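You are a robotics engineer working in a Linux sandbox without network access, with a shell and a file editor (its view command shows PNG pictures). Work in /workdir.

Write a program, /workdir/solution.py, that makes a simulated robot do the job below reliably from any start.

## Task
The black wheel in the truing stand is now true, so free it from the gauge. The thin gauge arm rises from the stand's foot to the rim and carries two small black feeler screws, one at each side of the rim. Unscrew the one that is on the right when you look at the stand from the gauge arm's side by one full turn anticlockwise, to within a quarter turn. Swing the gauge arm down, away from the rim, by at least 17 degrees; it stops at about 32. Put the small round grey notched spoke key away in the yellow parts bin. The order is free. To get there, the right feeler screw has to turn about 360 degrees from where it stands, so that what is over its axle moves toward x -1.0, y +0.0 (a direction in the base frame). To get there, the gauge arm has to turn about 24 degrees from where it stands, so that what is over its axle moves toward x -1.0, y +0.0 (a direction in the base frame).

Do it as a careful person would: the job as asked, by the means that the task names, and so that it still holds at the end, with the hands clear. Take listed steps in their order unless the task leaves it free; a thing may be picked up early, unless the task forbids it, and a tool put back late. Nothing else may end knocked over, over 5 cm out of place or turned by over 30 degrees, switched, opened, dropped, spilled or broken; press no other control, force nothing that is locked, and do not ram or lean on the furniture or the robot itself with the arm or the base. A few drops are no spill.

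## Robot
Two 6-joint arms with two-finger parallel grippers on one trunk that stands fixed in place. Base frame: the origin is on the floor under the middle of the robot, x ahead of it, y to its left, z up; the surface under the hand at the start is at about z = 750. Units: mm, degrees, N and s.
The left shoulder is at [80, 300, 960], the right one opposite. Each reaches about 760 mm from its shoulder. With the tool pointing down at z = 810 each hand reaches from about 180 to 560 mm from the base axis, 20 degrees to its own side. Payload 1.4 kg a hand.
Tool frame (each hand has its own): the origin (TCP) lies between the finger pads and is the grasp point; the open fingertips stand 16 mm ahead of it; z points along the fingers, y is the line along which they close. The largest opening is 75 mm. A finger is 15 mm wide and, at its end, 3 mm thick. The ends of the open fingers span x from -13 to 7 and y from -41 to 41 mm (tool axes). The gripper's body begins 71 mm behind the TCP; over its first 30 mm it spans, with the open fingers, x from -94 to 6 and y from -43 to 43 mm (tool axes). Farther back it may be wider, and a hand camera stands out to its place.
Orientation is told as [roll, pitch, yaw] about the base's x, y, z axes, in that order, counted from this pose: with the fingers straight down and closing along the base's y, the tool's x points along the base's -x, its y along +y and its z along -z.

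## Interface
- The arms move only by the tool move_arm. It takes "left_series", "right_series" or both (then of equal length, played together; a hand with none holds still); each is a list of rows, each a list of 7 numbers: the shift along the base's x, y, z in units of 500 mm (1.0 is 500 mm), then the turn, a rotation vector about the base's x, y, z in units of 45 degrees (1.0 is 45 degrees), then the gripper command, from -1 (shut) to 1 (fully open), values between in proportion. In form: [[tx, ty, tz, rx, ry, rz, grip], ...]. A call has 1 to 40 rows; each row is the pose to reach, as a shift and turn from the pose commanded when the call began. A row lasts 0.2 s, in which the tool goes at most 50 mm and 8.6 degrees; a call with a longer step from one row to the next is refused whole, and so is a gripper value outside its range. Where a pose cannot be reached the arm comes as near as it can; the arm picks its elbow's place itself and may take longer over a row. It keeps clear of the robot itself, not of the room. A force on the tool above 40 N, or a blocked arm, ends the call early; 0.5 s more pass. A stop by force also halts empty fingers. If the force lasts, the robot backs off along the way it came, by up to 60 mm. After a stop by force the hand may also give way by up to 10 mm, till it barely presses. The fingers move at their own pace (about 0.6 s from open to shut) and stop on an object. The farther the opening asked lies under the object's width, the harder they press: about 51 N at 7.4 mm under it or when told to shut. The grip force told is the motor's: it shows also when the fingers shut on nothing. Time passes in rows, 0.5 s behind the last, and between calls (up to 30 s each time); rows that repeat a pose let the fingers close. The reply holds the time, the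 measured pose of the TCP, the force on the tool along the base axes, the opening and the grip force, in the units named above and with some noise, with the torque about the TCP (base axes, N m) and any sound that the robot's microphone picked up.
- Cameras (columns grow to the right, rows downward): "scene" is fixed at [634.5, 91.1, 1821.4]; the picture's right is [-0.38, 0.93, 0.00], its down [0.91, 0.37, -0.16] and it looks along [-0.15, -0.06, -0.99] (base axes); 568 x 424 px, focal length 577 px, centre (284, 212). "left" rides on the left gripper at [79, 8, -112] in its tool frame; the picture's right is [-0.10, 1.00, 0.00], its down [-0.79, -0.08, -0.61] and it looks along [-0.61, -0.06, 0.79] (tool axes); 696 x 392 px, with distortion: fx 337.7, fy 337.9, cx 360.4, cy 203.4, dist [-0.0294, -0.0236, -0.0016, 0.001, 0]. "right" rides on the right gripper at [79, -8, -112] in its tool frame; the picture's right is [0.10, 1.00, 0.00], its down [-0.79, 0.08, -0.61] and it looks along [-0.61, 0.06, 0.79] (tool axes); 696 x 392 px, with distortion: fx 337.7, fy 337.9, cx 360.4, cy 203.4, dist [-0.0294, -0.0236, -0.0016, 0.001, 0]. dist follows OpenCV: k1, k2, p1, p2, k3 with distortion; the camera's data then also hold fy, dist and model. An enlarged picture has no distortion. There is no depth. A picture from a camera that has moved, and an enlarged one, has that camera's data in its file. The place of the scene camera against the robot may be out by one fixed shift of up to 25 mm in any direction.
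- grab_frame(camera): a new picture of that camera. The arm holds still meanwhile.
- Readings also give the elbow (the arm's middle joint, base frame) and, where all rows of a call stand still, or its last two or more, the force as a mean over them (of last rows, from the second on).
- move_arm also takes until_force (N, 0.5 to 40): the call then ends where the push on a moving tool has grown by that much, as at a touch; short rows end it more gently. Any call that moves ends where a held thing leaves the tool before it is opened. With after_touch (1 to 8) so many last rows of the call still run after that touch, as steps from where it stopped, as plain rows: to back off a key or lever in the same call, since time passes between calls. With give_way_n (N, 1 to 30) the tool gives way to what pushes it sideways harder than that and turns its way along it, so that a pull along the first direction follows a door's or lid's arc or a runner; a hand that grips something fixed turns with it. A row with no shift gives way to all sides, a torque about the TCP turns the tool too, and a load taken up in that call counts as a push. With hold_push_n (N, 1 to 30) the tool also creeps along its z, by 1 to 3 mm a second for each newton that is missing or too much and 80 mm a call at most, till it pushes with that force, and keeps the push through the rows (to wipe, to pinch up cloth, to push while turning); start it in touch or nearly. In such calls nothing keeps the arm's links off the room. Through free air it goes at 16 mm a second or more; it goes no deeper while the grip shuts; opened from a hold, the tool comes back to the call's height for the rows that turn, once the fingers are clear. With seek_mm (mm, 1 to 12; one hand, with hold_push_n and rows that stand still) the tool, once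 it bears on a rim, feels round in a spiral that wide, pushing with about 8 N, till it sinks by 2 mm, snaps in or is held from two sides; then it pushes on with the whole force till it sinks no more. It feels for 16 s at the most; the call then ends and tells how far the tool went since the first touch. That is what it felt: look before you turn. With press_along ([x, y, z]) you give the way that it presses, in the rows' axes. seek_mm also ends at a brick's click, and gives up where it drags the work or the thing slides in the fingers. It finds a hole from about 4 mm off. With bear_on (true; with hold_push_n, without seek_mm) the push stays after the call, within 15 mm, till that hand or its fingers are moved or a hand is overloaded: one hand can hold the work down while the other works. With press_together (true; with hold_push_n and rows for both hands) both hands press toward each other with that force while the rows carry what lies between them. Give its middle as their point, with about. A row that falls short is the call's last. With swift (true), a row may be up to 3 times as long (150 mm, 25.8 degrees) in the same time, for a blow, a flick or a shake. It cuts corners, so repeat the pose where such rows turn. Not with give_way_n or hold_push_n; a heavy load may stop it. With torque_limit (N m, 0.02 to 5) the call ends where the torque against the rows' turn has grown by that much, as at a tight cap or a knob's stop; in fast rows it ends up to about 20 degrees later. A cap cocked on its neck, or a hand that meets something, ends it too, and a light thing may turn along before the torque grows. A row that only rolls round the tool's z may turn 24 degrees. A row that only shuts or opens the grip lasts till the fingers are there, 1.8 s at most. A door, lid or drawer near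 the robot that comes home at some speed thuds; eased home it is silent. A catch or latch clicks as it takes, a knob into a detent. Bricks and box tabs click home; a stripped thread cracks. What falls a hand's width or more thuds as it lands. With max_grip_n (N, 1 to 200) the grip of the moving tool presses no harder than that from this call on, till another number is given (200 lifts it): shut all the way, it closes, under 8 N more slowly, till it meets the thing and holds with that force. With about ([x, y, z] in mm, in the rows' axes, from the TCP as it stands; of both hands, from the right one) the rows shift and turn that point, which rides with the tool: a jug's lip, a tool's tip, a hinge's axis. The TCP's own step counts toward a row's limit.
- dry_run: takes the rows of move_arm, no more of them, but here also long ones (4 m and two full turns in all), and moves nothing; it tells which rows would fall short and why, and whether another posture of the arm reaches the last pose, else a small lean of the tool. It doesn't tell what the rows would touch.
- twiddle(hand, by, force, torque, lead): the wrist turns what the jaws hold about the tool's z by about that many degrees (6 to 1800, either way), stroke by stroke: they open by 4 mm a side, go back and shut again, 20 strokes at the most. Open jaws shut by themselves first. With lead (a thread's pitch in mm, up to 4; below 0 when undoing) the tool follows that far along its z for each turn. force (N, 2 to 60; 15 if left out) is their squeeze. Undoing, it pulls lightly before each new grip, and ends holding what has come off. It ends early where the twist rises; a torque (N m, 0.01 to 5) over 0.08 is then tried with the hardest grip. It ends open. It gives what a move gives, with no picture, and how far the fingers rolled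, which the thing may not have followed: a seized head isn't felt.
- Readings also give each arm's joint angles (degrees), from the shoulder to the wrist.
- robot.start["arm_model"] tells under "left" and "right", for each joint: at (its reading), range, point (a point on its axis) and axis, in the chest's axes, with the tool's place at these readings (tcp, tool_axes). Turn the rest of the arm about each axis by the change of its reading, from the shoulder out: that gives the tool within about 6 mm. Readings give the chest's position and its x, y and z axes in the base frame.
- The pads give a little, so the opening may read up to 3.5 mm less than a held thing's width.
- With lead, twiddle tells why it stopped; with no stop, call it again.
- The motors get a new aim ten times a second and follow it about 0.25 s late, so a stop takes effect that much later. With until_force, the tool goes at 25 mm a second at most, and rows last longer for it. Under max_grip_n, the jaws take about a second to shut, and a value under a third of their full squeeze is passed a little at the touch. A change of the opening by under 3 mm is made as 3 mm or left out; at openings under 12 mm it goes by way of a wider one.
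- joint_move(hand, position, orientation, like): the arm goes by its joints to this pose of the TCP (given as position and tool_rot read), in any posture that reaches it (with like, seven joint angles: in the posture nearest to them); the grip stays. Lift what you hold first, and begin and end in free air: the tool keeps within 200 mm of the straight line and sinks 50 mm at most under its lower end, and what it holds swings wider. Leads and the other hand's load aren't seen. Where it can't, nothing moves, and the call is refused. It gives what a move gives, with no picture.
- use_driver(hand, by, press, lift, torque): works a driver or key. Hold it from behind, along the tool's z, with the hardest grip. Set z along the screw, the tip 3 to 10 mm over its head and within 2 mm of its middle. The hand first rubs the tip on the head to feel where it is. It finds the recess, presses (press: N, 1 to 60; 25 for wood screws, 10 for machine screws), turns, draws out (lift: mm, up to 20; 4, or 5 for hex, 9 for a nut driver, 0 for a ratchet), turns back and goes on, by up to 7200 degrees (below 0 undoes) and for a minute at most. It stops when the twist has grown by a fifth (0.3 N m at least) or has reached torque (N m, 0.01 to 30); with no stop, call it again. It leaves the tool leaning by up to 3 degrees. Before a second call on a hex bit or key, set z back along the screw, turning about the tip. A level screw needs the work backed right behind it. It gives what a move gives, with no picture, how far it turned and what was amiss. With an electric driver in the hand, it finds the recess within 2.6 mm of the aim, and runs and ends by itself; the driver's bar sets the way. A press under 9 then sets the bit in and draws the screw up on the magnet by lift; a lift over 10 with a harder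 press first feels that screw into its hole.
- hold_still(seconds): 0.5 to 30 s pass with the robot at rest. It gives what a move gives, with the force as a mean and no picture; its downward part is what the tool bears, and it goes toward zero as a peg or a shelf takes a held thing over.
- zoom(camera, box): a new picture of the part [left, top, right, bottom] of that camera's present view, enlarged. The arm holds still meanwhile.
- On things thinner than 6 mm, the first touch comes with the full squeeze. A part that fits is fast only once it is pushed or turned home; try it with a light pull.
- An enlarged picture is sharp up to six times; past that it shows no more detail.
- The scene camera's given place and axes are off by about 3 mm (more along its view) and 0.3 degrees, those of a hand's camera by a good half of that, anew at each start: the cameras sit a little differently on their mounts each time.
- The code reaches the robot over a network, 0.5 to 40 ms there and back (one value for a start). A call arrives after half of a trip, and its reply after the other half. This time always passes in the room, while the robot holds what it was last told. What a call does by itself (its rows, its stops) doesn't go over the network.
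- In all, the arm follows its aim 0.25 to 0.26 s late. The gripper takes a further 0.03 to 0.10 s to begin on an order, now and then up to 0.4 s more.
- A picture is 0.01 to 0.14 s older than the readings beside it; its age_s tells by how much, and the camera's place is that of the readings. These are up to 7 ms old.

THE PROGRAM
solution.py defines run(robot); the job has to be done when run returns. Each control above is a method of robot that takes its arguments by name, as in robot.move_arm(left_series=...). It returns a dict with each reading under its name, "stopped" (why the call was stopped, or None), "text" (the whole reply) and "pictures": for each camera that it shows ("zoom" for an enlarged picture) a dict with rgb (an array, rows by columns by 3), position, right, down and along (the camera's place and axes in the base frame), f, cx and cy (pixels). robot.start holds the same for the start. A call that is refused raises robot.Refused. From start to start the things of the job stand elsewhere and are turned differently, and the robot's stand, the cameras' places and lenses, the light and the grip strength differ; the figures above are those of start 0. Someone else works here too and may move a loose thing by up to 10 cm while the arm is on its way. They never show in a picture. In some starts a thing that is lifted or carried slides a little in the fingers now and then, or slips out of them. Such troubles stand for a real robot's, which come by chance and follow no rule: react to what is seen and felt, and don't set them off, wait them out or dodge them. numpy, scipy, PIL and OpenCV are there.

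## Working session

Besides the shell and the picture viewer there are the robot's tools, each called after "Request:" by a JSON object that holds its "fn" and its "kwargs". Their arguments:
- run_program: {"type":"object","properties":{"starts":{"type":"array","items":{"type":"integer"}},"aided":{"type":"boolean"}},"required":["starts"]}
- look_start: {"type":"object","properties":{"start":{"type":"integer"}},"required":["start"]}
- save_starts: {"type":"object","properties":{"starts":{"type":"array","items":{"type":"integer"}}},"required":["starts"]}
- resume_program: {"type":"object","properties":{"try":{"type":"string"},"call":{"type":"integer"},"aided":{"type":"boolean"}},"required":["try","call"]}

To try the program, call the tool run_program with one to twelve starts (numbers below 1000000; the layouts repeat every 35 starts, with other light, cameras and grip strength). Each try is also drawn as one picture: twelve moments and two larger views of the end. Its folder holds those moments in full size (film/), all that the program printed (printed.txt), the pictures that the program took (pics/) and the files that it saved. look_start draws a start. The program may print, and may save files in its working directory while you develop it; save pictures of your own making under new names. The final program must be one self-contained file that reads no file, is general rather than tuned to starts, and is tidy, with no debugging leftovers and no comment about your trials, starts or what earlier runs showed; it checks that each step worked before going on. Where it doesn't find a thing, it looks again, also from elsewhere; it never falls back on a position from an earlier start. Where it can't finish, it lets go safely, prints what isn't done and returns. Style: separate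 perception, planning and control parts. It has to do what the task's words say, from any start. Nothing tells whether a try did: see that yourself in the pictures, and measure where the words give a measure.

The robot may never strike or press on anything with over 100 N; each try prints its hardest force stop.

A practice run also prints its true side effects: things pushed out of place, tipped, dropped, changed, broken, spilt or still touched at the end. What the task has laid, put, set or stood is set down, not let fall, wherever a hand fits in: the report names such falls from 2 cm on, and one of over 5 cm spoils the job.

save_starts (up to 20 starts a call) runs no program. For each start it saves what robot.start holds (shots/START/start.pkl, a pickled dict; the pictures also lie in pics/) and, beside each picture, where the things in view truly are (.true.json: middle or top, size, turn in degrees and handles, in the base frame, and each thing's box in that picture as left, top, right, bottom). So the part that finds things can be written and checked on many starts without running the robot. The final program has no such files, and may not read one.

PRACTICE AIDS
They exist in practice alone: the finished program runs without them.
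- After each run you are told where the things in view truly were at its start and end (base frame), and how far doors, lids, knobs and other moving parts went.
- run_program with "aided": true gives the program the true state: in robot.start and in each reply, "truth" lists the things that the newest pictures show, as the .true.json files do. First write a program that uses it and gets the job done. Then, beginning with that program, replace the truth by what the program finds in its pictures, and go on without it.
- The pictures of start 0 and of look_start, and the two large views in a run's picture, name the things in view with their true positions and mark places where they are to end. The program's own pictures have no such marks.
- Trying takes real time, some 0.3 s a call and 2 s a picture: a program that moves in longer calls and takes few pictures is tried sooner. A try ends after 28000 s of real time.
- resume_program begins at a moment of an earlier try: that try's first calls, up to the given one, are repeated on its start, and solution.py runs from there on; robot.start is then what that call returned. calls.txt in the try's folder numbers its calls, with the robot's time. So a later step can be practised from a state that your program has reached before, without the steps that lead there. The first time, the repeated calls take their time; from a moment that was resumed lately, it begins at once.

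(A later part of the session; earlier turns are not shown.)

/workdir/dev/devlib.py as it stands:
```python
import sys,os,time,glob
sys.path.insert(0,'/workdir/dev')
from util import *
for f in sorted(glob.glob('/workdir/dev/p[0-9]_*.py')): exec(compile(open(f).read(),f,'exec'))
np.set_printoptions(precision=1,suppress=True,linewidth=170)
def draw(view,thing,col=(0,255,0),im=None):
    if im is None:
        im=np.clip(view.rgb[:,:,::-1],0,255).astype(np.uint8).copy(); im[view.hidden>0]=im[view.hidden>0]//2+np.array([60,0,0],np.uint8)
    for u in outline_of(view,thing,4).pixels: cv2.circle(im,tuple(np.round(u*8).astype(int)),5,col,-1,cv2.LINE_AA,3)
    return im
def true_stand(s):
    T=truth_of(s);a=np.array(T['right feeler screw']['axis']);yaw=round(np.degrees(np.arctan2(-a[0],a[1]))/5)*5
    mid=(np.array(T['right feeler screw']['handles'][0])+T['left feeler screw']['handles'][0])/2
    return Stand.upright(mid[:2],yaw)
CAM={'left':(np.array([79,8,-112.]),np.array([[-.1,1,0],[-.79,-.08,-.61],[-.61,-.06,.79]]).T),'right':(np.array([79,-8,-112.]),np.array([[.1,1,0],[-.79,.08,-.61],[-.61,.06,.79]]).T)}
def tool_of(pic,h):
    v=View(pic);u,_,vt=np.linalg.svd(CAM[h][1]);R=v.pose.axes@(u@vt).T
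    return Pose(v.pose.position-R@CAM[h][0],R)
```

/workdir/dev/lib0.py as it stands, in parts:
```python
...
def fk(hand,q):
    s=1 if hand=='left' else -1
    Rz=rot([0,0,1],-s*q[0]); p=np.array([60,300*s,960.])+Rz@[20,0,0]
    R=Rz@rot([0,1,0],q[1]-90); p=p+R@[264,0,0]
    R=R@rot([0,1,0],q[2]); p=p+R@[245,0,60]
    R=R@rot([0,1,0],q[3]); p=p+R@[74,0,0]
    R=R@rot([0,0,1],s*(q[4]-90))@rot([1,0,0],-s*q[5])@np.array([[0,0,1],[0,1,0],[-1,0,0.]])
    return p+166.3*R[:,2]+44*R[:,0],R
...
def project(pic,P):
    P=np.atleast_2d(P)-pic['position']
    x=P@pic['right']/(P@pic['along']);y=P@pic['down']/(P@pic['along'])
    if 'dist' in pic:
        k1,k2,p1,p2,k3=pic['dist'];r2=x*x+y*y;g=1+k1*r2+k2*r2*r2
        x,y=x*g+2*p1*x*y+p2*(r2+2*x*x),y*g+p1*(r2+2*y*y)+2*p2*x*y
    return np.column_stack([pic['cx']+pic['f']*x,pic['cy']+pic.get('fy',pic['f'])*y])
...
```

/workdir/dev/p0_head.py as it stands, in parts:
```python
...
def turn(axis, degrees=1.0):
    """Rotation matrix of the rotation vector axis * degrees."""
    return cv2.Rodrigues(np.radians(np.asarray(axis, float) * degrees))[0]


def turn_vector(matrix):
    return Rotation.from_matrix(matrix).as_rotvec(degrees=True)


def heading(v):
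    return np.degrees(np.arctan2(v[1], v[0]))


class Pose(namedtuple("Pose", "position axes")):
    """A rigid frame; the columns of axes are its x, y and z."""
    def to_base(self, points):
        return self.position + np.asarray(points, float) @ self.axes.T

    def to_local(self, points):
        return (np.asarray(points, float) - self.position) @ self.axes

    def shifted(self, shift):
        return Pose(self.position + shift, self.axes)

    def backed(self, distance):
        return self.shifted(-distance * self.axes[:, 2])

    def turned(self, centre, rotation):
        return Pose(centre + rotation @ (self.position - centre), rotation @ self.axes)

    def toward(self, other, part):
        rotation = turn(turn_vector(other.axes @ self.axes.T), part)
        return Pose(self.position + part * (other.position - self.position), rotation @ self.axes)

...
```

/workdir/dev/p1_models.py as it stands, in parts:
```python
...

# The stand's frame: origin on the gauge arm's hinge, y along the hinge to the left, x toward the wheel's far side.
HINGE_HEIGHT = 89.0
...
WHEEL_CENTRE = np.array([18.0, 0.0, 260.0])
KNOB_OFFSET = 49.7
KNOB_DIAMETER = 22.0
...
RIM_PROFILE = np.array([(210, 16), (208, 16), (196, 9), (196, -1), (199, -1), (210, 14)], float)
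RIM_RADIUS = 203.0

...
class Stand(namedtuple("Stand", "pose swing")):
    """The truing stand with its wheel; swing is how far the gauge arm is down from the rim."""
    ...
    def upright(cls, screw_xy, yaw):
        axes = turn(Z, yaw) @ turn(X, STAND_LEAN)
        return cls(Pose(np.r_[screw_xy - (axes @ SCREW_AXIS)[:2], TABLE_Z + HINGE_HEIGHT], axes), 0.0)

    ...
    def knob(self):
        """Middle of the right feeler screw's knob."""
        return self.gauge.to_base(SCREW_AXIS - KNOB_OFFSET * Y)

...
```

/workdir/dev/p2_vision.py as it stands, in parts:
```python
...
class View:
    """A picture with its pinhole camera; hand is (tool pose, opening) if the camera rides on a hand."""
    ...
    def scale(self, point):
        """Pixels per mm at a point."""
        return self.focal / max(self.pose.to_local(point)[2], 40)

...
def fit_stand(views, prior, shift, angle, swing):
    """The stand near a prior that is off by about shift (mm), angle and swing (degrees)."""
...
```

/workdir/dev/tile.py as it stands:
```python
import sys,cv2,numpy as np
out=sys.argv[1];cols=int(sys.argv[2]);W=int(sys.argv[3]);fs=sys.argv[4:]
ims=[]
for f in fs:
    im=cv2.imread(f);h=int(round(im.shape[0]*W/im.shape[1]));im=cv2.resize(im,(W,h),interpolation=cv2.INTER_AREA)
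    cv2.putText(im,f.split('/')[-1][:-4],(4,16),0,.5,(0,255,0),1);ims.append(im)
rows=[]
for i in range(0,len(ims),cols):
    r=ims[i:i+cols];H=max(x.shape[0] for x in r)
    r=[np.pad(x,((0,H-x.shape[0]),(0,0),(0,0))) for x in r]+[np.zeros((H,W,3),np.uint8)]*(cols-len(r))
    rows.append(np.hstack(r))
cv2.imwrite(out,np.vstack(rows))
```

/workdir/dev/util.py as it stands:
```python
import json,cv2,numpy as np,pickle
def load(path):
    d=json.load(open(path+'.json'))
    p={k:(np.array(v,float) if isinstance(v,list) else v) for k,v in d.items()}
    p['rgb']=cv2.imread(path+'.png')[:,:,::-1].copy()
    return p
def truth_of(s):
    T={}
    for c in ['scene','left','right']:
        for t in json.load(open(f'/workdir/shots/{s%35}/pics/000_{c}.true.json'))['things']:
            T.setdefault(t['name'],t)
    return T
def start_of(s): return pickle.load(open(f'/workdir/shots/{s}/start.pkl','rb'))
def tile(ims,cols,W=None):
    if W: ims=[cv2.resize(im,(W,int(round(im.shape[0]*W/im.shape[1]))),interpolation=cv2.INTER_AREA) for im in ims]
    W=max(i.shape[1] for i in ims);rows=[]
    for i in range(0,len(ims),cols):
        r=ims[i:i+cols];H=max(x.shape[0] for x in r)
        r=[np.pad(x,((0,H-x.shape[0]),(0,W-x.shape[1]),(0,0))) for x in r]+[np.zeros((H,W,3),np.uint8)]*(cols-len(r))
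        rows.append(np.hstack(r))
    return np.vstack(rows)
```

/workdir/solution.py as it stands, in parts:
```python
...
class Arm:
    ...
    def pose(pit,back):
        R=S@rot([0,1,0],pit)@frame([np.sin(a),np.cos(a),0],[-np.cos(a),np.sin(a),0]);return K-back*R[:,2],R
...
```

View /workdir/dev/t.png

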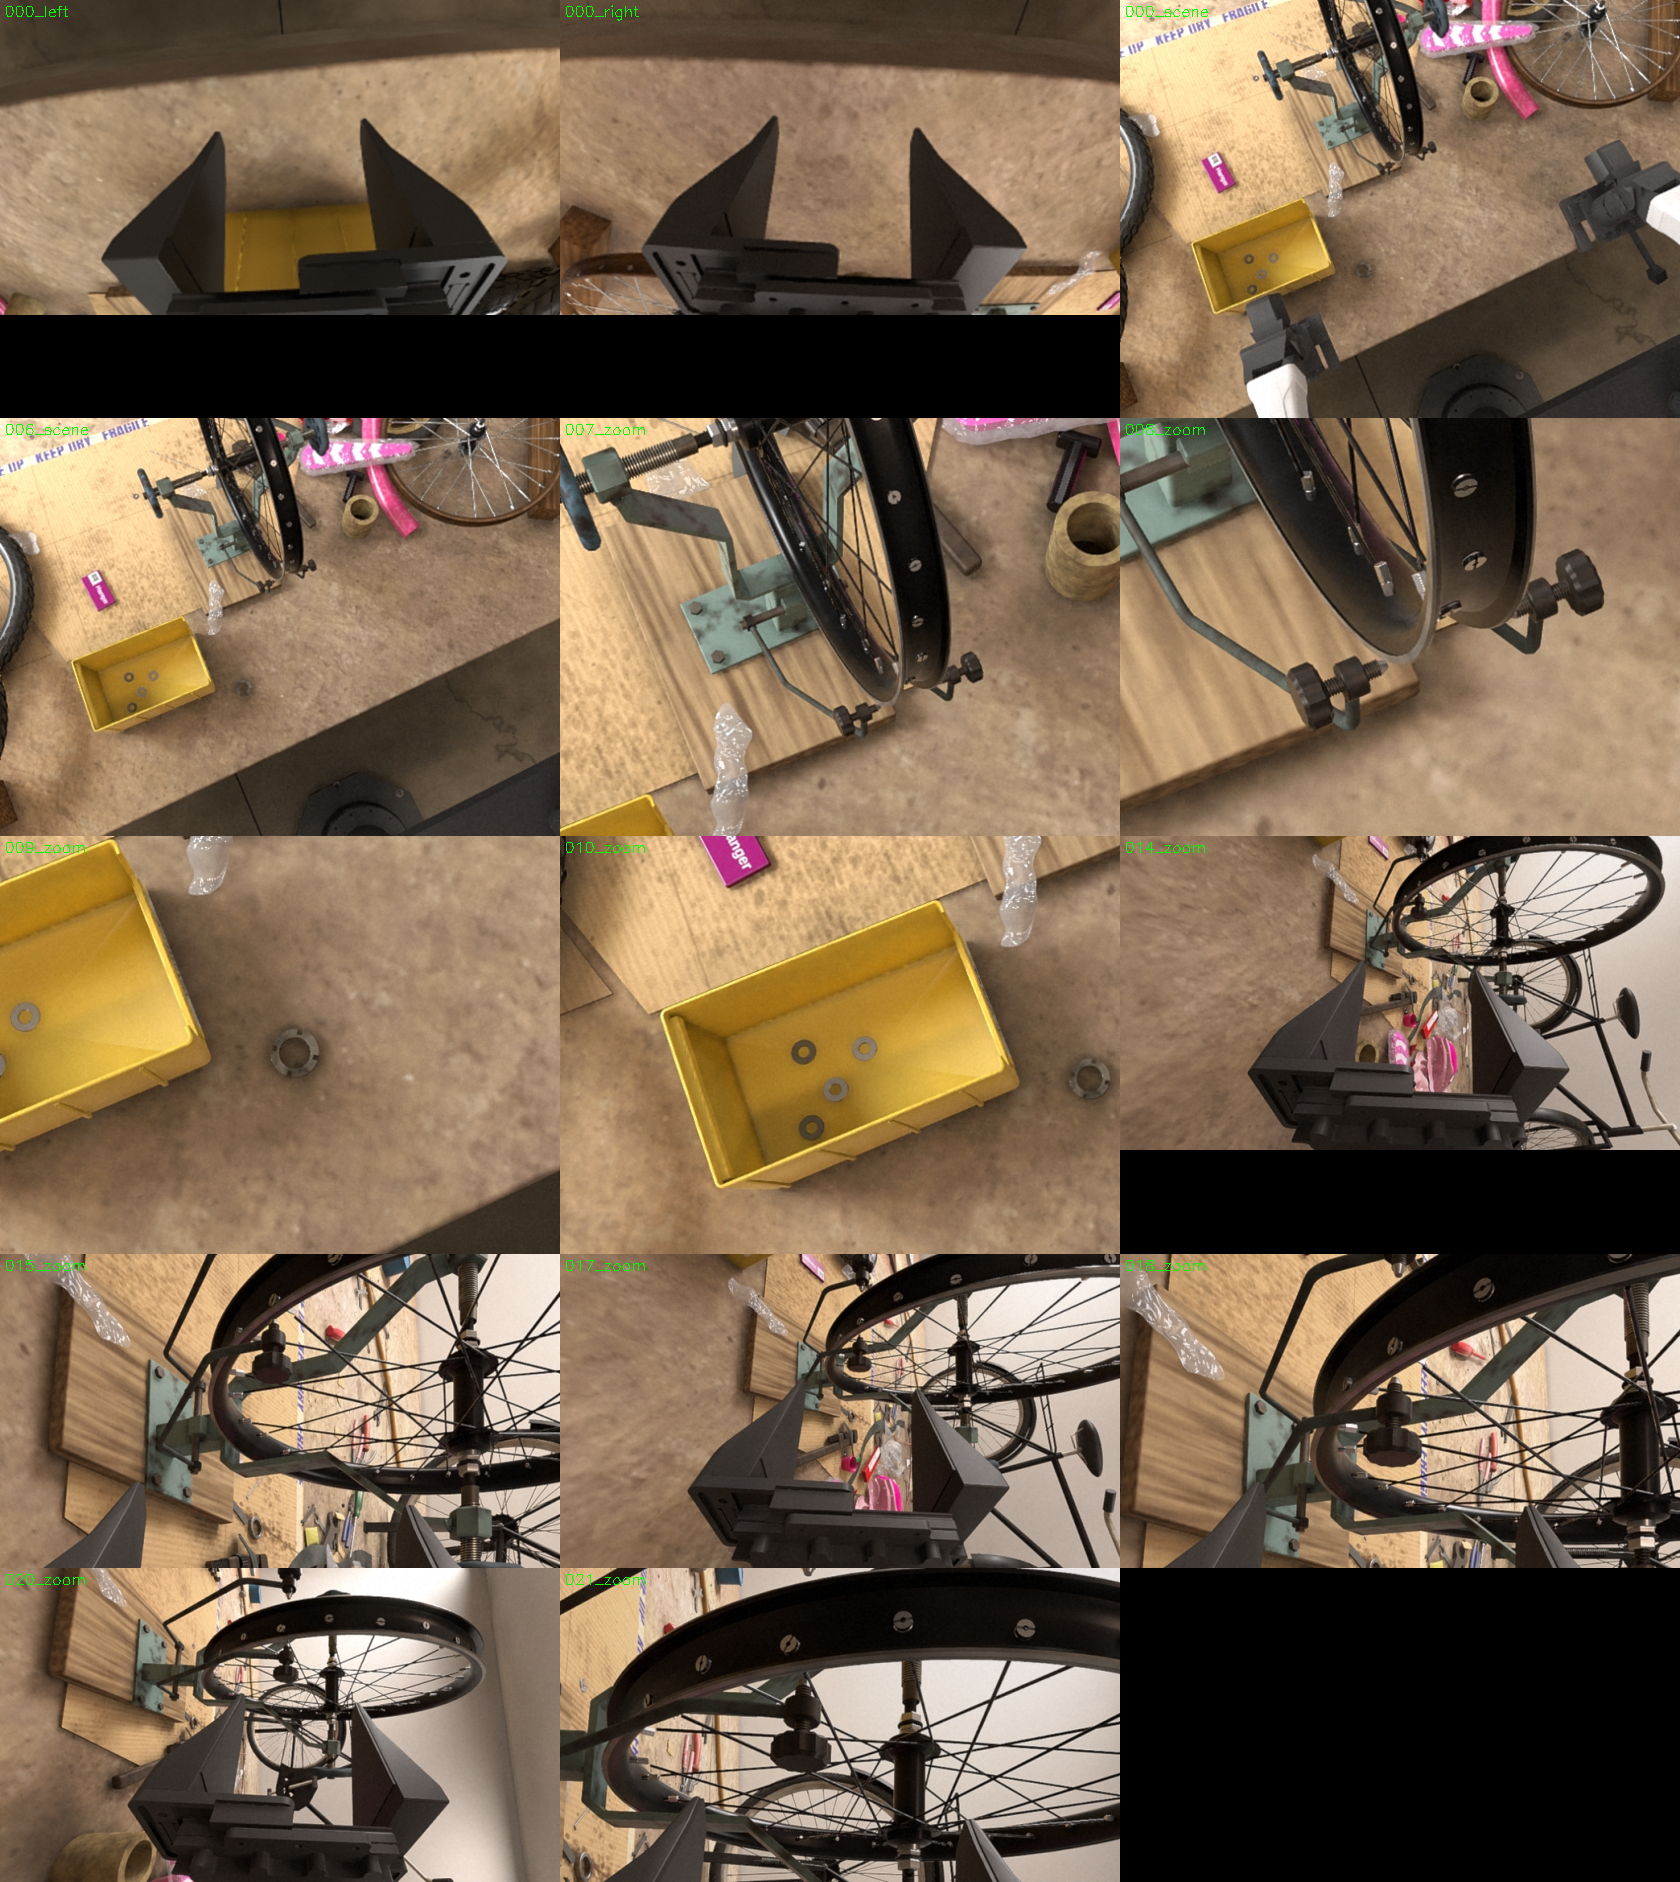

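```bash
cd /workdir/dev; python - <<'E'
s=open('p1_models.py').read()
a=s.index('KNOB_OFFSET = 49.7');b=s.index('RIM_RADIUS = 203.0')
s=s[:a]+'''KNOB_OFFSET = 49.0
KNOB_DIAMETER = 22.0
KNOB_PROFILE = [(9.1, 44.7), (10.85, 46.5), (10.85, 51.6), (9.1, 53.4)]
BOSS_PROFILE = [(6.4, 30.3), (6.4, 37.6)]
STEM_PROFILE = [(2.7, 24.6), (2.7, 46.0)]
ROD_BENDS = {-1: np.array([[-174.5, -34.0, 183.6], [-176.9, -34.2, 142.7], [-67.5, -29.8, 13.2], [0.0, -27.3, 0.0]]),
             1: np.array([[-174.5, 34.0, 183.6], [-176.9, 34.2, 142.7], [-67.5, 54.5, 13.2], [0.0, 57.7, 0.0]])}
ROD_RADIUS = 2.3
RIM_PROFILE = np.array([(209.2, 16.1), (200.6, 13.9), (197.5, 10.9), (197.5, -1), (198.0, -1), (209.2, 14.1)])
'''+s[b:]
open('p1_models.py','w').write(s)
E
cat > p3_planning.py <<'E'
# ======================================================================================
# Planning
# ======================================================================================

SIGNS = {"left": 1, "right": -1}
UPPER_ARM, FOREARM, WRIST_LINK = np.array([264.0, 0, 0]), np.array([245.0, 0, 60.0]), np.array([74.0, 0, 0])
WRIST_TO_TCP = np.array([44.0, 0, 166.3])
SHOULDER_RADIUS = 20.0
JOINT_LOW = np.array([-148.0, -88, 20, -88, 2, -118])
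JOINT_HIGH = np.array([173.0, 118, 175, 88, 178, 118])


def arm_base(side):
    return np.array([60.0, 300.0 * SIGNS[side], 960.0])


def joints_for(side, pose):
    """The six joint angles that give a tool pose; the arm is stretched toward one that is too far."""
    sign = SIGNS[side]
    wrist = pose.to_base(-WRIST_TO_TCP) - arm_base(side)
    swivel = heading(wrist)
    plane = turn(Z, swivel)
    tool_x, _, tool_z = pose.axes.T @ plane
    dip = np.degrees(np.arctan2(-tool_z[2], tool_z[0]))
    level_x = turn(Y, dip) @ -Z
    roll = np.degrees(np.arctan2(tool_x @ np.cross(tool_z, level_x), tool_x @ level_x))
    out, _, up = wrist @ plane - turn(Y, dip) @ WRIST_LINK - SHOULDER_RADIUS * X
    upper, fore = np.linalg.norm(UPPER_ARM), np.linalg.norm(FOREARM)
    bend = np.arccos(np.clip((out ** 2 + up ** 2 - upper ** 2 - fore ** 2) / (2 * upper * fore), -1, 1))
    rise = np.degrees(np.arctan2(up, out) + np.arctan2(fore * np.sin(bend), upper + fore * np.cos(bend)))
    elbow = np.degrees(bend + np.arctan2(FOREARM[2], FOREARM[0]))
    return np.array([-sign * swivel, 90 - rise, elbow, (dip + rise - elbow + 180) % 360 - 180,
                     90 + sign * np.degrees(np.arcsin(np.clip(tool_z[1], -1, 1))), -sign * roll])


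def pose_for(side, joints):
    sign = SIGNS[side]
    axes = turn(Z, -sign * joints[0])
    position = arm_base(side) + SHOULDER_RADIUS * axes[:, 0]
    for angle, link in ((joints[1] - 90, UPPER_ARM), (joints[2], FOREARM), (joints[3], WRIST_LINK)):
        axes = axes @ turn(Y, angle)
        position = position + axes @ link
    axes = axes @ turn(Z, sign * (joints[4] - 90)) @ turn(X, -sign * joints[5]) @ turn(Y, 90)
    return Pose(position + axes @ WRIST_TO_TCP, axes)


def reach_margin(side, poses):
    """By how many degrees the joints stay within their ranges at all these poses."""
    joints = np.array([joints_for(side, pose) for pose in poses])
    return min((joints - JOINT_LOW).min(), (JOINT_HIGH - joints).min())


def straight_path(start, goal, step=30.0, step_angle=6.0):
    distance, angle = start.gap(goal)
    count = int(max(distance / step, angle / step_angle)) + 1
    return [start.toward(goal, part) for part in np.arange(1, count + 1) / count]


def joint_path(side, start, goal):
    """Poses on the way along which all joints turn evenly."""
    first, last = joints_for(side, start), joints_for(side, goal)
    count = int(np.abs(last - first).max() / 6) + 1
    while True:
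        path = [pose_for(side, joints) for joints in np.linspace(first, last, count + 1)]
        if (np.array([a.gap(b) for a, b in zip(path, path[1:])]) < (36, 7)).all():
            return path[1:]
        count += 1


def arc_path(start, centre, axis, degrees, step):
    count = int(abs(degrees) / step) + 1
    return [start.turned(centre, turn(axis, angle)) for angle in np.linspace(0, degrees, count + 1)]


KNOB_ON_PADS = np.array([-1.0, 0.0, 7.0])


def knob_grip(stand, slant, pitch):
    """The tool on the right knob, slanted from the screw's axis and pitched about it."""
    axes = stand.pose.axes @ turn(Y, pitch) @ turn(Z, -slant) @ np.column_stack([-X, Z, Y])
    return Pose(stand.knob - axes @ KNOB_ON_PADS, axes)


def swing_path(stand, grip, degrees):
    return arc_path(grip, stand.pose.position, -stand.axis, degrees, 2.0)


def unscrew_path(stand, grip, degrees):
    return arc_path(grip, stand.knob, -stand.axis, degrees, 5.0)


KnobPlan = namedtuple("KnobPlan", "side slant pitch")


def plan_knob_move(stand, sides, path_for, degrees):
    """The grip that leaves the joints most room in a move with the knob, or None."""
    best, best_merit = None, -np.inf
    for side, slant, pitch in product(sides, (45, 60, 75, 90), np.arange(0, 100, 3.0)):
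        path = path_for(stand, knob_grip(stand, slant, pitch), degrees)
        margin = reach_margin(side, path[::4] + path[-1:])
        merit = min(margin, 20) - slant / 10 - abs(pitch - 45) / 30
        if margin > 3 and merit > best_merit:
            best, best_merit = KnobPlan(side, slant, pitch), merit
    return best


E
cat > p4_control.py <<'E'
# ======================================================================================
# Control
# ======================================================================================

FULL_OPENING = 75.0
JOINT_FRICTION = np.array([0.12, 0.65, 0.3, 0.25, 0.18, 0.2])


class Arm:
    """One arm with its gripper and camera. Its joints are soft, so the command leads them by their friction."""

    def __init__(self, robot, side):
        self.robot, self.side = robot, side
        self._read(robot.start)
        self.command, self.opening = self.pose, FULL_OPENING

    def _read(self, reply):
        rotation = Rotation.from_euler("xyz", reply[f"{self.side}_tool_rot"], degrees=True)
        self.pose = Pose(np.array(reply[f"{self.side}_position"], float), rotation.as_matrix() @ TOOL_DOWN)
        self.width = reply[f"{self.side}_width"]
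        self.force = np.array(reply[f"{self.side}_wrist_force"], float)
        self.reply = reply

    def _play(self, commands, **options):
        """Send poses as rows; False if the robot stopped them."""
        for first in range(0, len(commands), 40):
            batch = commands[first:first + 40]
            rows = [np.r_[(pose.position - self.command.position) / 500,
                          turn_vector(pose.axes @ self.command.axes.T) / 45,
                          2 * self.opening / FULL_OPENING - 1].tolist() for pose in batch]
            reply = self.robot.move_arm(**{f"{self.side}_series": rows}, **options)
            self._read(reply)
            self.command = self.pose if reply["stopped"] else batch[-1]
            if reply["stopped"]:
                return False
        return True

    def follow(self, path, **options):
        joints = np.array([joints_for(self.side, pose) for pose in [self.pose] + path])
        lead, commands = np.zeros(6), [self.command]
        for step, aim in zip(np.diff(joints, axis=0), joints[1:]):
            lead = np.clip(lead + 8 * step, -JOINT_FRICTION, JOINT_FRICTION)
            commands += straight_path(commands[-1], pose_for(self.side, aim + lead), 48, 8.4)
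        return self._play(commands[1:] + commands[-1:], **options)

    def travel(self, goal):
        return self.follow(joint_path(self.side, self.pose, goal))

    def move(self, goal, step=30.0, **options):
        return self.follow(straight_path(self.pose, goal, step), **options)

    def settle(self, goal, tolerance=0.8):
        """Come to a pose in free air, correcting what the soft joints leave."""
        aim = joints_for(self.side, goal)
        for _ in range(4):
            if self.pose.gap(goal)[0] < tolerance:
                break
            miss = aim - joints_for(self.side, self.pose)
            lead = joints_for(self.side, self.command) - (aim - miss)
            needed = np.sign(miss) * np.maximum(np.sign(miss) * lead, JOINT_FRICTION)
            lead = np.where(np.abs(miss) > 0.04, needed, 0.5 * lead)
            command = pose_for(self.side, aim + lead)
            if not self._play(straight_path(self.command, command) + [command]):
                return False
        return True

    def jump(self, goal):
        orientation = Rotation.from_matrix(goal.axes @ TOOL_DOWN).as_euler("xyz", degrees=True)
        self._read(self.robot.joint_move(hand=self.side, position=goal.position.tolist(),
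                                         orientation=orientation.tolist()))
        self.command = goal

    def set_opening(self, opening, **options):
        self.opening = opening
        self._play([self.command] * 3, **options)

    def view(self, centre=None, radius=None):
        """The hand camera's picture, whole or enlarged round a pixel."""
        box = [0, 0, 696, 392] if centre is None else zoom_box(centre, radius, (696, 392))
        return View(self.robot.zoom(camera=self.side, box=box)["pictures"]["zoom"], (self.pose, self.width))


def zoom_box(centre, radius, size):
    """A box of the picture's shape that holds a circle of pixels."""
    size = np.array(size, float)
    half = size / 2 * np.clip(2 * radius / size[1], 1 / 6, 1)
    centre = np.clip(centre, half, size - half)
    return [int(round(value)) for value in np.r_[centre - half, centre + half]]


E
cat > e4.py <<'E'
import pickle
np.set_printoptions(precision=1,suppress=True,linewidth=170)
def truth(r):
    return {t['name']:t for t in r['truth']} if isinstance(r['truth'],list) else {t['name']:t for t in r['truth']['things']}
LOG=open('log.txt','w')
def log(*a): print(*a,file=LOG,flush=True)
def run(robot):
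    T=truth(robot.start); K=np.array(T['right feeler screw']['handles'][0]);ax=np.array(T['right feeler screw']['axis'])
    yaw=heading(ax)-90
    stand=Stand.upright(K[:2]+49*ax[:2],yaw)
    plan=plan_knob_move(stand,SIGNS,swing_path,25)
    log(plan)
    arm=Arm(robot,plan.side);s=SIGNS[plan.side]
    arm.move(arm.pose.shifted(120*Z))
    arm.jump(Pose(np.array([330,300.*s,1050]),turn(Y,-30)@TOOL_DOWN))
    fits=[]
    def look(stand,shift,angle,swing):
        wide=arm.view();near=arm.view(wide.project(stand.knob),(shift+25)*wide.scale(stand.knob))
        f=fit_stand([wide,near],stand,shift,angle,swing)
        TT=truth(robot.hold_still(seconds=.5)) if 0 else {}
        log('look %.2f'%f.score,'knob',f.thing.knob,'d',f.thing.knob-stand.knob,'rot',turn_vector(f.thing.pose.axes@stand.pose.axes.T),'swing %.1f'%f.thing.swing,'tool',arm.pose.to_local(f.thing.knob))
        fits.append((tuple(f.thing.pose),f.thing.swing,tuple(arm.pose),arm.width));pickle.dump(fits,open('fits.pkl','wb'))
        return f.thing
    def rep(tag,goal):
        r=arm.reply;h=arm.side
        log(tag,'t',r['t'],'miss',arm.pose.position-goal.position,turn_vector(arm.pose.axes@goal.axes.T),'w',arm.width,r[h+'_grasp_force'],'F',arm.force,r[h+'_ft_torque'],r['stopped'])
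    def state():
        r=robot.zoom(camera='scene',box=[0,0,568,424]);TT=truth(r)
        log('TRUTH',[(n,TT[n]['now']) for n in ('right feeler screw','gauge arm') if n in TT])
    for back,sh,an in ((150,20,5),(50,6,2)):
        g=knob_grip(stand,plan.slant,plan.pitch).backed(back);arm.travel(g);rep('travel',g)
        stand=look(stand,sh,an,.05)
    arm.set_opening(50)
    def grab(stand,plan):
        g=knob_grip(stand,plan.slant,plan.pitch).shifted(-15*stand.axis);arm.move(g);rep('pre',g)
        stand=look(stand,5,2,2 if stand.swing>1 else .05)
        g=knob_grip(stand,plan.slant,plan.pitch);arm.move(g,8);rep('in',g);arm.settle(g);rep('settled',g)
        stand=look(stand,3,1,.5 if stand.swing>1 else .05)
        arm.set_opening(0,max_grip_n=25);rep('closed',g)
        return stand
    stand=grab(stand,plan)
    path=swing_path(stand,arm.pose,25)
    for part in (path[1:4],path[4:8],path[8:]):
        arm.follow(part);rep('swing',part[-1])
    state()
    arm.set_opening(50);rep('open',path[-1])
    stand=Stand(stand.pose,25.)
    stand=look(stand,6,2,4)
    for k in range(6):
        plan=plan_knob_move(stand,[plan.side],unscrew_path,60);log(plan)
        arm.move(arm.pose.shifted(-15*stand.axis))
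        stand=grab(stand,plan)
        p0=arm.pose;path=unscrew_path(stand,arm.pose,60);arm.follow(path[1:]);rep('turn',path[-1])
        log('turned',turn_vector(arm.pose.axes@p0.axes.T)@stand.axis)
        arm.set_opening(50);state()
    arm.move(arm.pose.shifted(-15*stand.axis));arm.move(arm.pose.backed(80))
E
cat > build.sh <<'E'
#!/bin/bash
cd /workdir/dev; cat p0_*.py p1_*.py p2_*.py p3_*.py p4_*.py "$@" > ../solution.py; python -c "import ast;ast.parse(open('/workdir/solution.py').read())"
E
chmod +x build.sh; ./build.sh e4.py
python - <<'E'
exec(open('/workdir/dev/devlib.py').read())
import lib0
rng=np.random.default_rng(0)
for i in range(5):
    q=rng.uniform(JOINT_LOW*.5+[0,0,30,0,30,0],JOINT_HIGH*.5+[0,0,30,0,30,0]);h=['left','right'][i%2]
    p=pose_for(h,q);p2=lib0.fk(h,q);print(np.abs(p.position-p2[0]).max(),np.abs(p.axes-p2[1]).max(),np.abs(joints_for(h,p)-q).max())
seen=set()
for s in range(35):
    st=true_stand(s);k=tuple(np.round(st.knob))
    if k in seen: continue
    seen.add(k);t0=time.time();p=plan_knob_move(st,SIGNS,swing_path,25);st2=Stand(st.pose,25.)
    print(s,st.knob,tuple(p),[tuple(plan_knob_move(st2,[p.side],unscrew_path,d) or ()) for d in (45,60,75)],round(time.time()-t0,1))
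print(knob_grip(true_stand(0),45,0).axes)
E
```

```text
2.2737367544323206e-13 4.440892098500626e-16 180.00000000000014
2.2737367544323206e-13 3.3306690738754696e-16 5.684341886080802e-14
1.1368683772161603e-13 3.3306690738754696e-16 9.947598300641403e-14
2.2737367544323206e-13 3.3306690738754696e-16 4.263256414560601e-14
5.684341886080802e-14 1.6653345369377348e-16 2.842170943040401e-14
0 [ 663.5   -8.9 1019.9] ('right', 45, np.float64(24.0)) [('right', 45, np.float64(39.0)), ('right', 45, np.float64(51.0)), ('right', 45, np.float64(63.0))] 0.3
1 [ 663.5  -58.9 1019.9] ('right', 45, np.float64(27.0)) [('right', 45, np.float64(42.0)), ('right', 45, np.float64(57.0)), ('right', 45, np.float64(72.0))] 0.3
2 [ 546.1  392.9 1019.9] ('left', 90, np.float64(45.0)) [('left', 90, np.float64(51.0)), ('left', 90, np.float64(66.0)), ('left', 90, np.float64(78.0))] 0.3
5 [ 613.5   -8.9 1019.9] ('right', 45, np.float64(30.0)) [('right', 45, np.float64(45.0)), ('right', 45, np.float64(57.0)), ('right', 45, np.float64(69.0))] 0.3
6 [ 663.5 -108.9 1019.9] ('right', 45, np.float64(45.0)) [('right', 45, np.float64(48.0)), ('right', 45, np.float64(63.0)), ('right', 45, np.float64(78.0))] 0.3
10 [ 613.5 -108.9 1019.9] ('right', 45, np.float64(45.0)) [('right', 45, np.float64(54.0)), ('right', 45, np.float64(69.0)), ('right', 45, np.float64(84.0))] 0.3
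15 [ 713.5 -108.9 1019.9] ('right', 45, np.float64(27.0)) [('right', 45, np.float64(45.0)), ('right', 45, np.float64(54.0)), ('right', 45, np.float64(63.0))] 0.3
17 [ 713.5  -58.9 1019.9] ('right', 45, np.float64(24.0)) [('right', 45, np.float64(36.0)), ('right', 45, np.float64(48.0)), ('right', 45, np.float64(63.0))] 0.3
19 [ 613.5  -58.9 1019.9] ('right', 45, np.float64(33.0)) [('right', 45, np.float64(48.0)), ('right', 45, np.float64(63.0)), ('right', 45, np.float64(78.0))] 0.3
21 [ 563.5  -58.9 1019.9] ('right', 45, np.float64(36.0)) [('right', 45, np.float64(54.0)), ('right', 45, np.float64(69.0)), ('right', 45, np.float64(84.0))] 0.3
[[-0.7  0.   0.7]
 [ 0.7 -0.1  0.7]
 [ 0.   1.   0. ]]
```

Request:
{"fn": "run_program", "kwargs": {"starts": [4], "aided": true}}

```text
start 4: the program ran to its end; ended at 121 s after 113 calls; force stops 0; side effects: none; picture: runs/008_start4/film.png
truly, at the start (base frame, mm): right feeler screw middle [664.0, -57.0, 1020.0], turned to -0.0 degrees (shut 2160.0, open -1440.0); gauge arm middle [737.0, 3.0, 916.0], turned to 0.5 degrees (shut 0.0, open 32.0); round spoke key middle [556.0, 140.0, 753.0], turned 83.0 degrees; yellow parts bin middle [651.0, 309.0, 812.0], turned -2.0 degrees; axle washer middle [618.0, 375.0, 755.0], turned -2.0 degrees; axle washer middle [640.0, 344.0, 755.0], turned -2.0 degrees; axle washer middle [663.0, 309.0, 755.0], turned -2.0 degrees; axle washer middle [682.0, 358.0, 755.0], turned -2.0 degrees; left feeler screw middle [663.0, 37.0, 1025.0], turned to 0.0 degrees (shut 2160.0, open -1440.0); narrow clear bag middle [744.0, 126.0, 772.0]; thick cardboard core middle [799.0, -260.0, 787.0], turned -90.0 degrees; spoke nipple middle [702.0, -6.0, 981.0], turned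 to -15.0 degrees (shut 720.0, open -900.0); spoke nipple middle [732.0, -8.0, 950.0], turned to -190.0 degrees (shut 720.0, open -900.0)
truly, at the end (base frame, mm): right feeler screw middle [598.0, -54.0, 923.0], turned to -363.0 degrees (shut 2160.0, open -1440.0); gauge arm middle [711.0, 5.0, 863.0], turned to 27.0 degrees (shut 0.0, open 32.0); round spoke key middle [556.0, 140.0, 753.0], turned 83.0 degrees; yellow parts bin middle [651.0, 309.0, 812.0], turned -2.0 degrees; left feeler screw middle [598.0, 41.0, 928.0], turned to 0.0 degrees (shut 2160.0, open -1440.0); spoke nipple middle [700.0, -7.0, 982.0], turned to -15.0 degrees (shut 720.0, open -900.0); spoke nipple middle [730.0, -9.0, 950.0], turned to -190.0 degrees (shut 720.0, open -900.0); axle washer middle [618.0, 375.0, 755.0], turned -2.0 degrees; axle washer middle [640.0, 344.0, 755.0], turned -2.0 degrees; axle washer middle [663.0, 309.0, 755.0], turned -2.0 degrees; axle washer middle [682.0, 358.0, 755.0], turned -2.0 degrees; thick cardboard core middle [799.0, -260.0, 787.0], turned -90.0 degrees; narrow clear bag middle [742.0, 125.0, 772.0]; right handwheel middle [855.0, -152.0, 1092.0], turned to -0.0 degrees (shut 2160.0, open -3240.0); right axle cup middle [855.0, -92.0, 1095.0], slid to -0.0 (shut 12.0, open -18.0); wheel hub middle [855.0, -14.0, 1098.0], turned to 0.4 degrees (shut 0.0, open 4.0)
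truly, parts that move: right feeler screw turns from 2160 (shut) to -1440 (open) degrees: -0 at the start, -363 to 5.9 on the way, -363 at the end; gauge arm turns from 0 (shut) to 32 (open) degrees: 0.5 at the start, 0.5 to 27 on the way, 27 at the end; left feeler screw turns from 2160 (shut) to -1440 (open) degrees: 0 at the start, 0 to 0 on the way, 0 at the end; spoke nipple turns from 720 (shut) to -900 (open) degrees: -15 at the start, -15 to -15 on the way, -15 at the end; spoke nipple turns from 720 (shut) to -900 (open) degrees: -190 at the start, -190 to -190 on the way, -190 at the end; spoke nipple turns from 720 (shut) to -900 (open) degrees: -15 at the start, -15 to -15 on the way, -15 at the end; right handwheel turns from 2160 (shut) to -3240 (open) degrees: -0 at the start, -0 to -0 on the way, -0 at the end; right axle cup slides from 12 (shut) to -18 (open) mm: -0 at the start, -0 to -0 on the way, -0 at the end
```

```bash
cd /workdir/runs/008_start4; cat log.txt; ls pics | grep png | tr '\n' ' '
```

```text
KnobPlan(side='right', slant=45, pitch=np.float64(27.0))
travel t 7.0 miss [-0.3  0.5 -2.4] [-0.2  0.3  0.1] w 75.0 0.1 F [-2.7  1.   0.6] [-0.01, 0.05, 0.0] None
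look 0.68 knob [ 664.6  -55.6 1012.3] d [ 0.6  3.4 -7.5] rot [-1.4 -0.8  0.6] swing -0.0 tool [ -1.4  -3.4 161.1]
travel t 8.7 miss [-0.8 -0.6 -1.2] [ 0.1  0.4 -0. ] w 75.0 0.1 F [-11.5   0.1  -1.1] [0.0, -0.02, 0.06] None
look 0.87 knob [ 665.6  -53.3 1013.5] d [1.1 2.2 1.1] rot [-0.7 -0.1  0.6] swing -0.0 tool [ 0.5  3.1 59.5]
pre t 11.4 miss [-0.4 -1.6  0.7] [-0.  -0.1 -0. ] w 50.0 0.0 F [-12.6  -1.2  -1.4] [0.03, -0.08, 0.0] None
look 0.87 knob [ 665.4  -53.3 1013.4] d [-0.2 -0.  -0.1] rot [-0.   0.   0.1] swing 0.0 tool [10.4 -0.7 19.1]
in t 13.0 miss [-0.6 -1.3  0.1] [0.2 0.3 0.2] w 50.0 0.0 F [-5.6 -0.9  0.4] [0.0, 0.01, 0.09] None
settled t 15.8 miss [-0.1 -0.2 -0.6] [-0.1  0.1  0.1] w 50.0 0.1 F [-6.2 -2.   0.2] [0.0, -0.07, -0.07] None
look 0.87 knob [ 666.1  -53.2 1014.5] d [0.8 0.1 1.1] rot [ 0.  0. -0.] swing 0.1 tool [-0.8  1.9  7.2]
closed t 18.7 miss [-0.7 -0.7 -0.3] [0.3 0.6 0.2] w 18.9 21.0 F [-6.4 -2.2 -0.4] [0.04, -0.08, -0.05] None
swing t 20.0 miss [ 3.7 -0.6  4.5] [ 0.3 -1.1 -0.4] w 18.9 21.4 F [7.7 1.4 0.5] [0.05, 0.04, -0.06] None
swing t 21.5 miss [3.6 0.9 5.6] [ 0.2 -0.9 -1. ] w 18.9 21.6 F [4.  1.6 2.6] [-0.01, 0.12, 0.01] None
swing t 23.4 miss [ 4.6  1.3 10.8] [ 0.4 -1.5 -0.9] w 18.9 22.0 F [1.7 1.3 3.5] [-0.07, 0.09, -0.08] None
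TRUTH [('right feeler screw', 2.1), ('gauge arm', 23.9)]
open t 24.8 miss [1.9 1.5 9.1] [ 0.3 -1.3 -0.3] w 49.9 0.1 F [-0.2  0.5  2.8] [0.05, -0.03, -0.05] None
look 0.80 knob [608.3 -51.4 929. ] d [1.8 2.  6.2] rot [-0.1  0.3 -1.1] swing 24.1 tool [-0.7 -0.9  8.4]
KnobPlan(side='right', slant=45, pitch=np.float64(57.0))
pre t 28.8 miss [-1.   0.4 -1.4] [-0.1  0.1  0. ] w 49.9 0.0 F [-7.8 -1.  -0.4] [-0.08, -0.03, -0.05] None
look 0.85 knob [603.4 -52.2 930.6] d [-4.9 -0.7  1.6] rot [ 1.2 -0.3  1.7] swing 23.5 tool [12.1 -1.5 13.5]
in t 30.1 miss [ 0.3 -1.2 -1.1] [-0.3  0.  -0.3] w 49.9 0.0 F [-5.9 -1.5  1.1] [-0.06, -0.04, 0.03] None
settled t 31.0 miss [-0.3 -0.6 -0.3] [-0.1  0.1 -0.2] w 49.9 0.1 F [-1.7 -0.1 -0.8] [-0.02, -0.02, 0.03] None
look 0.85 knob [602.2 -49.4 931.2] d [-1.2  2.7  0.5] rot [-0.2 -0.1  0.2] swing 23.5 tool [ 2.2 -0.3  8.7]
closed t 33.9 miss [ 0.3 -0.4 -0.3] [-0.1 -0.  -0.3] w 19.7 22.3 F [-3.6 -0.3  0.5] [0.03, -0.07, -0.03] None
turn t 37.3 miss [ 3.3 -0.9 -2.3] [-0.5  1.  -1.2] w 19.7 21.9 F [-0.4  0.8  1.8] [-0.04, 0.0, 0.03] None
turned -58.97723927378753
TRUTH [('right feeler screw', -56.4), ('gauge arm', 24.6)]
KnobPlan(side='right', slant=45, pitch=np.float64(57.0))
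pre t 42.5 miss [-1.4  0.8 -1.4] [-0.  -0.2 -0.3] w 49.7 0.0 F [-6.   0.   0.2] [-0.04, -0.07, -0.04] None
look 0.88 knob [602.4 -52.2 928.4] d [ 0.2 -2.7 -2.8] rot [ 0.1  0.  -0.3] swing 24.0 tool [ 5.8  0.4 16.3]
in t 43.8 miss [-0.1 -0.4 -0.8] [0.2 0.3 0.2] w 49.7 0.1 F [-4.8 -1.3  1.5] [0.05, 0.01, 0.05] None
settled t 47.5 miss [-0.7  0.2 -1.3] [ 0.2 -0.  -0.2] w 49.7 0.0 F [ 5.8  0.9 -0.6] [-0.02, 0.04, 0.01] None
look 0.84 knob [601.1 -49.3 929.4] d [-1.3  2.9  1. ] rot [-0.  -0.2  0.3] swing 24.1 tool [2.4 0.7 7.5]
closed t 50.6 miss [0.3 0.6 0.5] [ 0.2 -0.2 -0.3] w 19.8 22.1 F [ 4.3 -0.1 -0.1] [0.06, -0.03, 0.03] None
turn t 53.9 miss [ 3.2 -0.9 -2.8] [-0.4  0.6 -1.3] w 19.8 22.7 F [ 0.5 -0.1  0.4] [-0.03, -0.03, -0.01] None
turned -59.40992965025779
TRUTH [('right feeler screw', -120.0), ('gauge arm', 25.1)]
KnobPlan(side='right', slant=45, pitch=np.float64(60.0))
pre t 59.1 miss [-1.  -0.1 -1.3] [-0.1  0.1 -0.3] w 49.8 0.2 F [-8.8  0.3  0.4] [-0.02, -0.03, -0.04] None
look 0.79 knob [601.  -52.5 926.5] d [-0.1 -3.2 -2.9] rot [ 0.1  0.3 -0.1] swing 24.6 tool [ 6.3 -0.1 16.5]
in t 60.4 miss [-0.7 -1.7 -1.1] [0.2 0.4 0. ] w 49.8 0.1 F [-4.7 -1.2  0.2] [0.05, 0.06, 0.05] None
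settled t 64.1 miss [ 0.2 -0.3  0.1] [ 0.1  0.3 -0. ] w 49.8 0.0 F [-0.9 -0.4 -1.7] [0.05, -0.06, 0.01] None
look 0.76 knob [600.3 -50.5 927.5] d [-0.7  2.   1. ] rot [ 0.  -0.2  0.2] swing 24.5 tool [ 1.4 -0.2  7.9]
closed t 67.0 miss [ 1.4 -0.2  1.3] [-0.  -0.2 -0.1] w 19.2 20.5 F [ 1.  -0.7  0.2] [0.08, -0.08, 0.03] None
turn t 70.3 miss [ 3.7 -0.7 -3.3] [-0.6  0.9 -1.1] w 19.0 21.1 F [-3.6  0.4  3. ] [-0.06, 0.17, 0.03] None
turned -59.105888875730855
TRUTH [('right feeler screw', -177.4), ('gauge arm', 25.5)]
KnobPlan(side='right', slant=45, pitch=np.float64(60.0))
pre t 75.3 miss [-1.3  1.  -1.8] [-0.1 -0.1 -0.2] w 50.0 0.0 F [-5.9  0.  -0.1] [-0.07, -0.07, 0.01] None
look 0.80 knob [600.1 -52.5 924.9] d [-0.2 -2.  -2.6] rot [-0.   0.2 -0.1] swing 24.9 tool [ 6.7  0.5 16.2]
in t 76.7 miss [-0.5 -1.5  0.7] [0.3 0.1 0.2] w 50.0 0.0 F [-5.  -1.4  0.7] [0.03, 0.03, 0.03] None
settled t 79.4 miss [ 0.4  0.4 -0. ] [ 0.1 -0.3 -0.1] w 50.0 0.2 F [-2.9 -0.2  1.6] [0.0, -0.05, 0.0] None
look 0.76 knob [599.  -50.3 925.9] d [-1.1  2.2  1. ] rot [-0.  -0.1  0.2] swing 24.8 tool [ 1.4 -0.9  7.2]
closed t 82.3 miss [ 0.9  0.3 -0.2] [ 0.  -0.1 -0.1] w 19.9 22.4 F [-0.1 -0.6  1.6] [-0.04, -0.07, -0.04] None
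turn t 85.6 miss [ 3.  -0.6 -3.2] [-0.5  0.7 -0.9] w 19.9 22.6 F [0.1 0.  2.6] [-0.08, 0.1, 0.06] None
turned -59.282902033593444
TRUTH [('right feeler screw', -238.2), ('gauge arm', 26.0)]
KnobPlan(side='right', slant=45, pitch=np.float64(60.0))
pre t 90.6 miss [-1.   0.4 -1. ] [-0.1  0.3 -0.1] w 49.9 0.0 F [-6.1  0.3  0.1] [-0.03, -0.09, -0.03] None
look 0.80 knob [598.9 -52.9 923.7] d [-0.1 -2.6 -2.2] rot [ 0.   0.1 -0.1] swing 25.4 tool [ 6.5  0.2 16.4]
in t 92.0 miss [ 0.5 -1.7  2.3] [ 0.2 -0.1 -0.2] w 49.9 0.1 F [-1.4 -1.2  1.2] [-0.01, 0.01, 0.04] None
settled t 95.6 miss [0.8 0.1 2.5] [-0.1 -0.  -0. ] w 49.9 0.0 F [-0.6  1.   2.3] [-0.03, 0.01, -0.03] None
look 0.75 knob [598.1 -51.2 923.9] d [-0.8  1.7  0.2] rot [ 0.1 -0.1  0.1] swing 25.3 tool [-0.7 -2.6  9. ]
closed t 98.5 miss [ 0.5 -0.4 -1.3] [-0.1 -0.  -0.3] w 19.4 22.1 F [-5.1 -0.1  0.1] [0.09, -0.07, -0.08] None
turn t 101.8 miss [ 1.8  0.5 -3. ] [-0.3  0.6 -0.8] w 19.2 20.7 F [-0.4 -1.5  1.5] [0.0, 0.01, 0.05] None
turned -59.377882401916224
TRUTH [('right feeler screw', -303.0), ('gauge arm', 26.6)]
KnobPlan(side='right', slant=45, pitch=np.float64(60.0))
pre t 106.9 miss [-0.4  0.2 -0.6] [-0.2  0.2 -0.2] w 50.2 0.1 F [-6.1 -0.9  1. ] [-0.01, 0.02, -0.05] None
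look 0.77 knob [597.4 -53.  921.3] d [-0.7 -1.8 -2.6] rot [-0.   0.2 -0. ] swing 26.0 tool [ 7.2 -1.2 17.1]
in t 108.2 miss [-1.1 -0.9 -0.4] [-0.2  0.3 -0. ] w 50.2 0.0 F [-2.8 -1.   0.2] [0.0, 0.03, 0.05] None
settled t 110.9 miss [0.2 0.  0.5] [ 0.2 -0.1 -0. ] w 50.2 0.1 F [ 1.2 -0.7 -1.6] [0.02, -0.03, 0.04] None
look 0.76 knob [596.8 -50.6 921.8] d [-0.7  2.5  0.5] rot [ 0.1 -0.3  0.1] swing 25.8 tool [ 0.9 -0.8  8.6]
closed t 113.8 miss [ 1.3 -0.4 -0.4] [-0.2 -0.3 -0.4] w 19.5 20.4 F [ 1.4 -0.3 -0.4] [0.09, -0.09, 0.04] None
turn t 117.1 miss [ 3.1 -0.7 -3.3] [-0.5  0.5 -1.1] w 19.5 21.8 F [-1.3  0.2  0.9] [-0.08, 0.0, 0.08] None
turned -59.511962112197004
TRUTH [('right feeler screw', -363.0), ('gauge arm', 27.0)]
000_left.png 000_right.png 000_scene.png 005_zoom.png 006_zoom.png 008_zoom.png 009_zoom.png 012_zoom.png 013_zoom.png 019_zoom.png 020_zoom.png 026_zoom.png 029_zoom.png 030_zoom.png 033_zoom.png 034_zoom.png 038_zoom.png 039_zoom.png 044_zoom.png 048_zoom.png 049_zoom.png 055_zoom.png 056_zoom.png 061_zoom.png 065_zoom.png 066_zoom.png 073_zoom.png 074_zoom.png 079_zoom.png 083_zoom.png 084_zoom.png 090_zoom.png 091_zoom.png 096_zoom.png 100_zoom.png 101_zoom.png 107_zoom.png 108_zoom.png 113_zoom.png 117_zoom.png 118_zoom.png 124_zoom.png 125_zoom.png 130_zoom.png 
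```

```bash
cd /workdir/runs/008_start4/pics; python /workdir/dev/tile.py /workdir/dev/t.png 2 696 033_zoom.png 034_zoom.png 049_zoom.png 056_zoom.png 118_zoom.png 125_zoom.png
```

```text
(no output)
```

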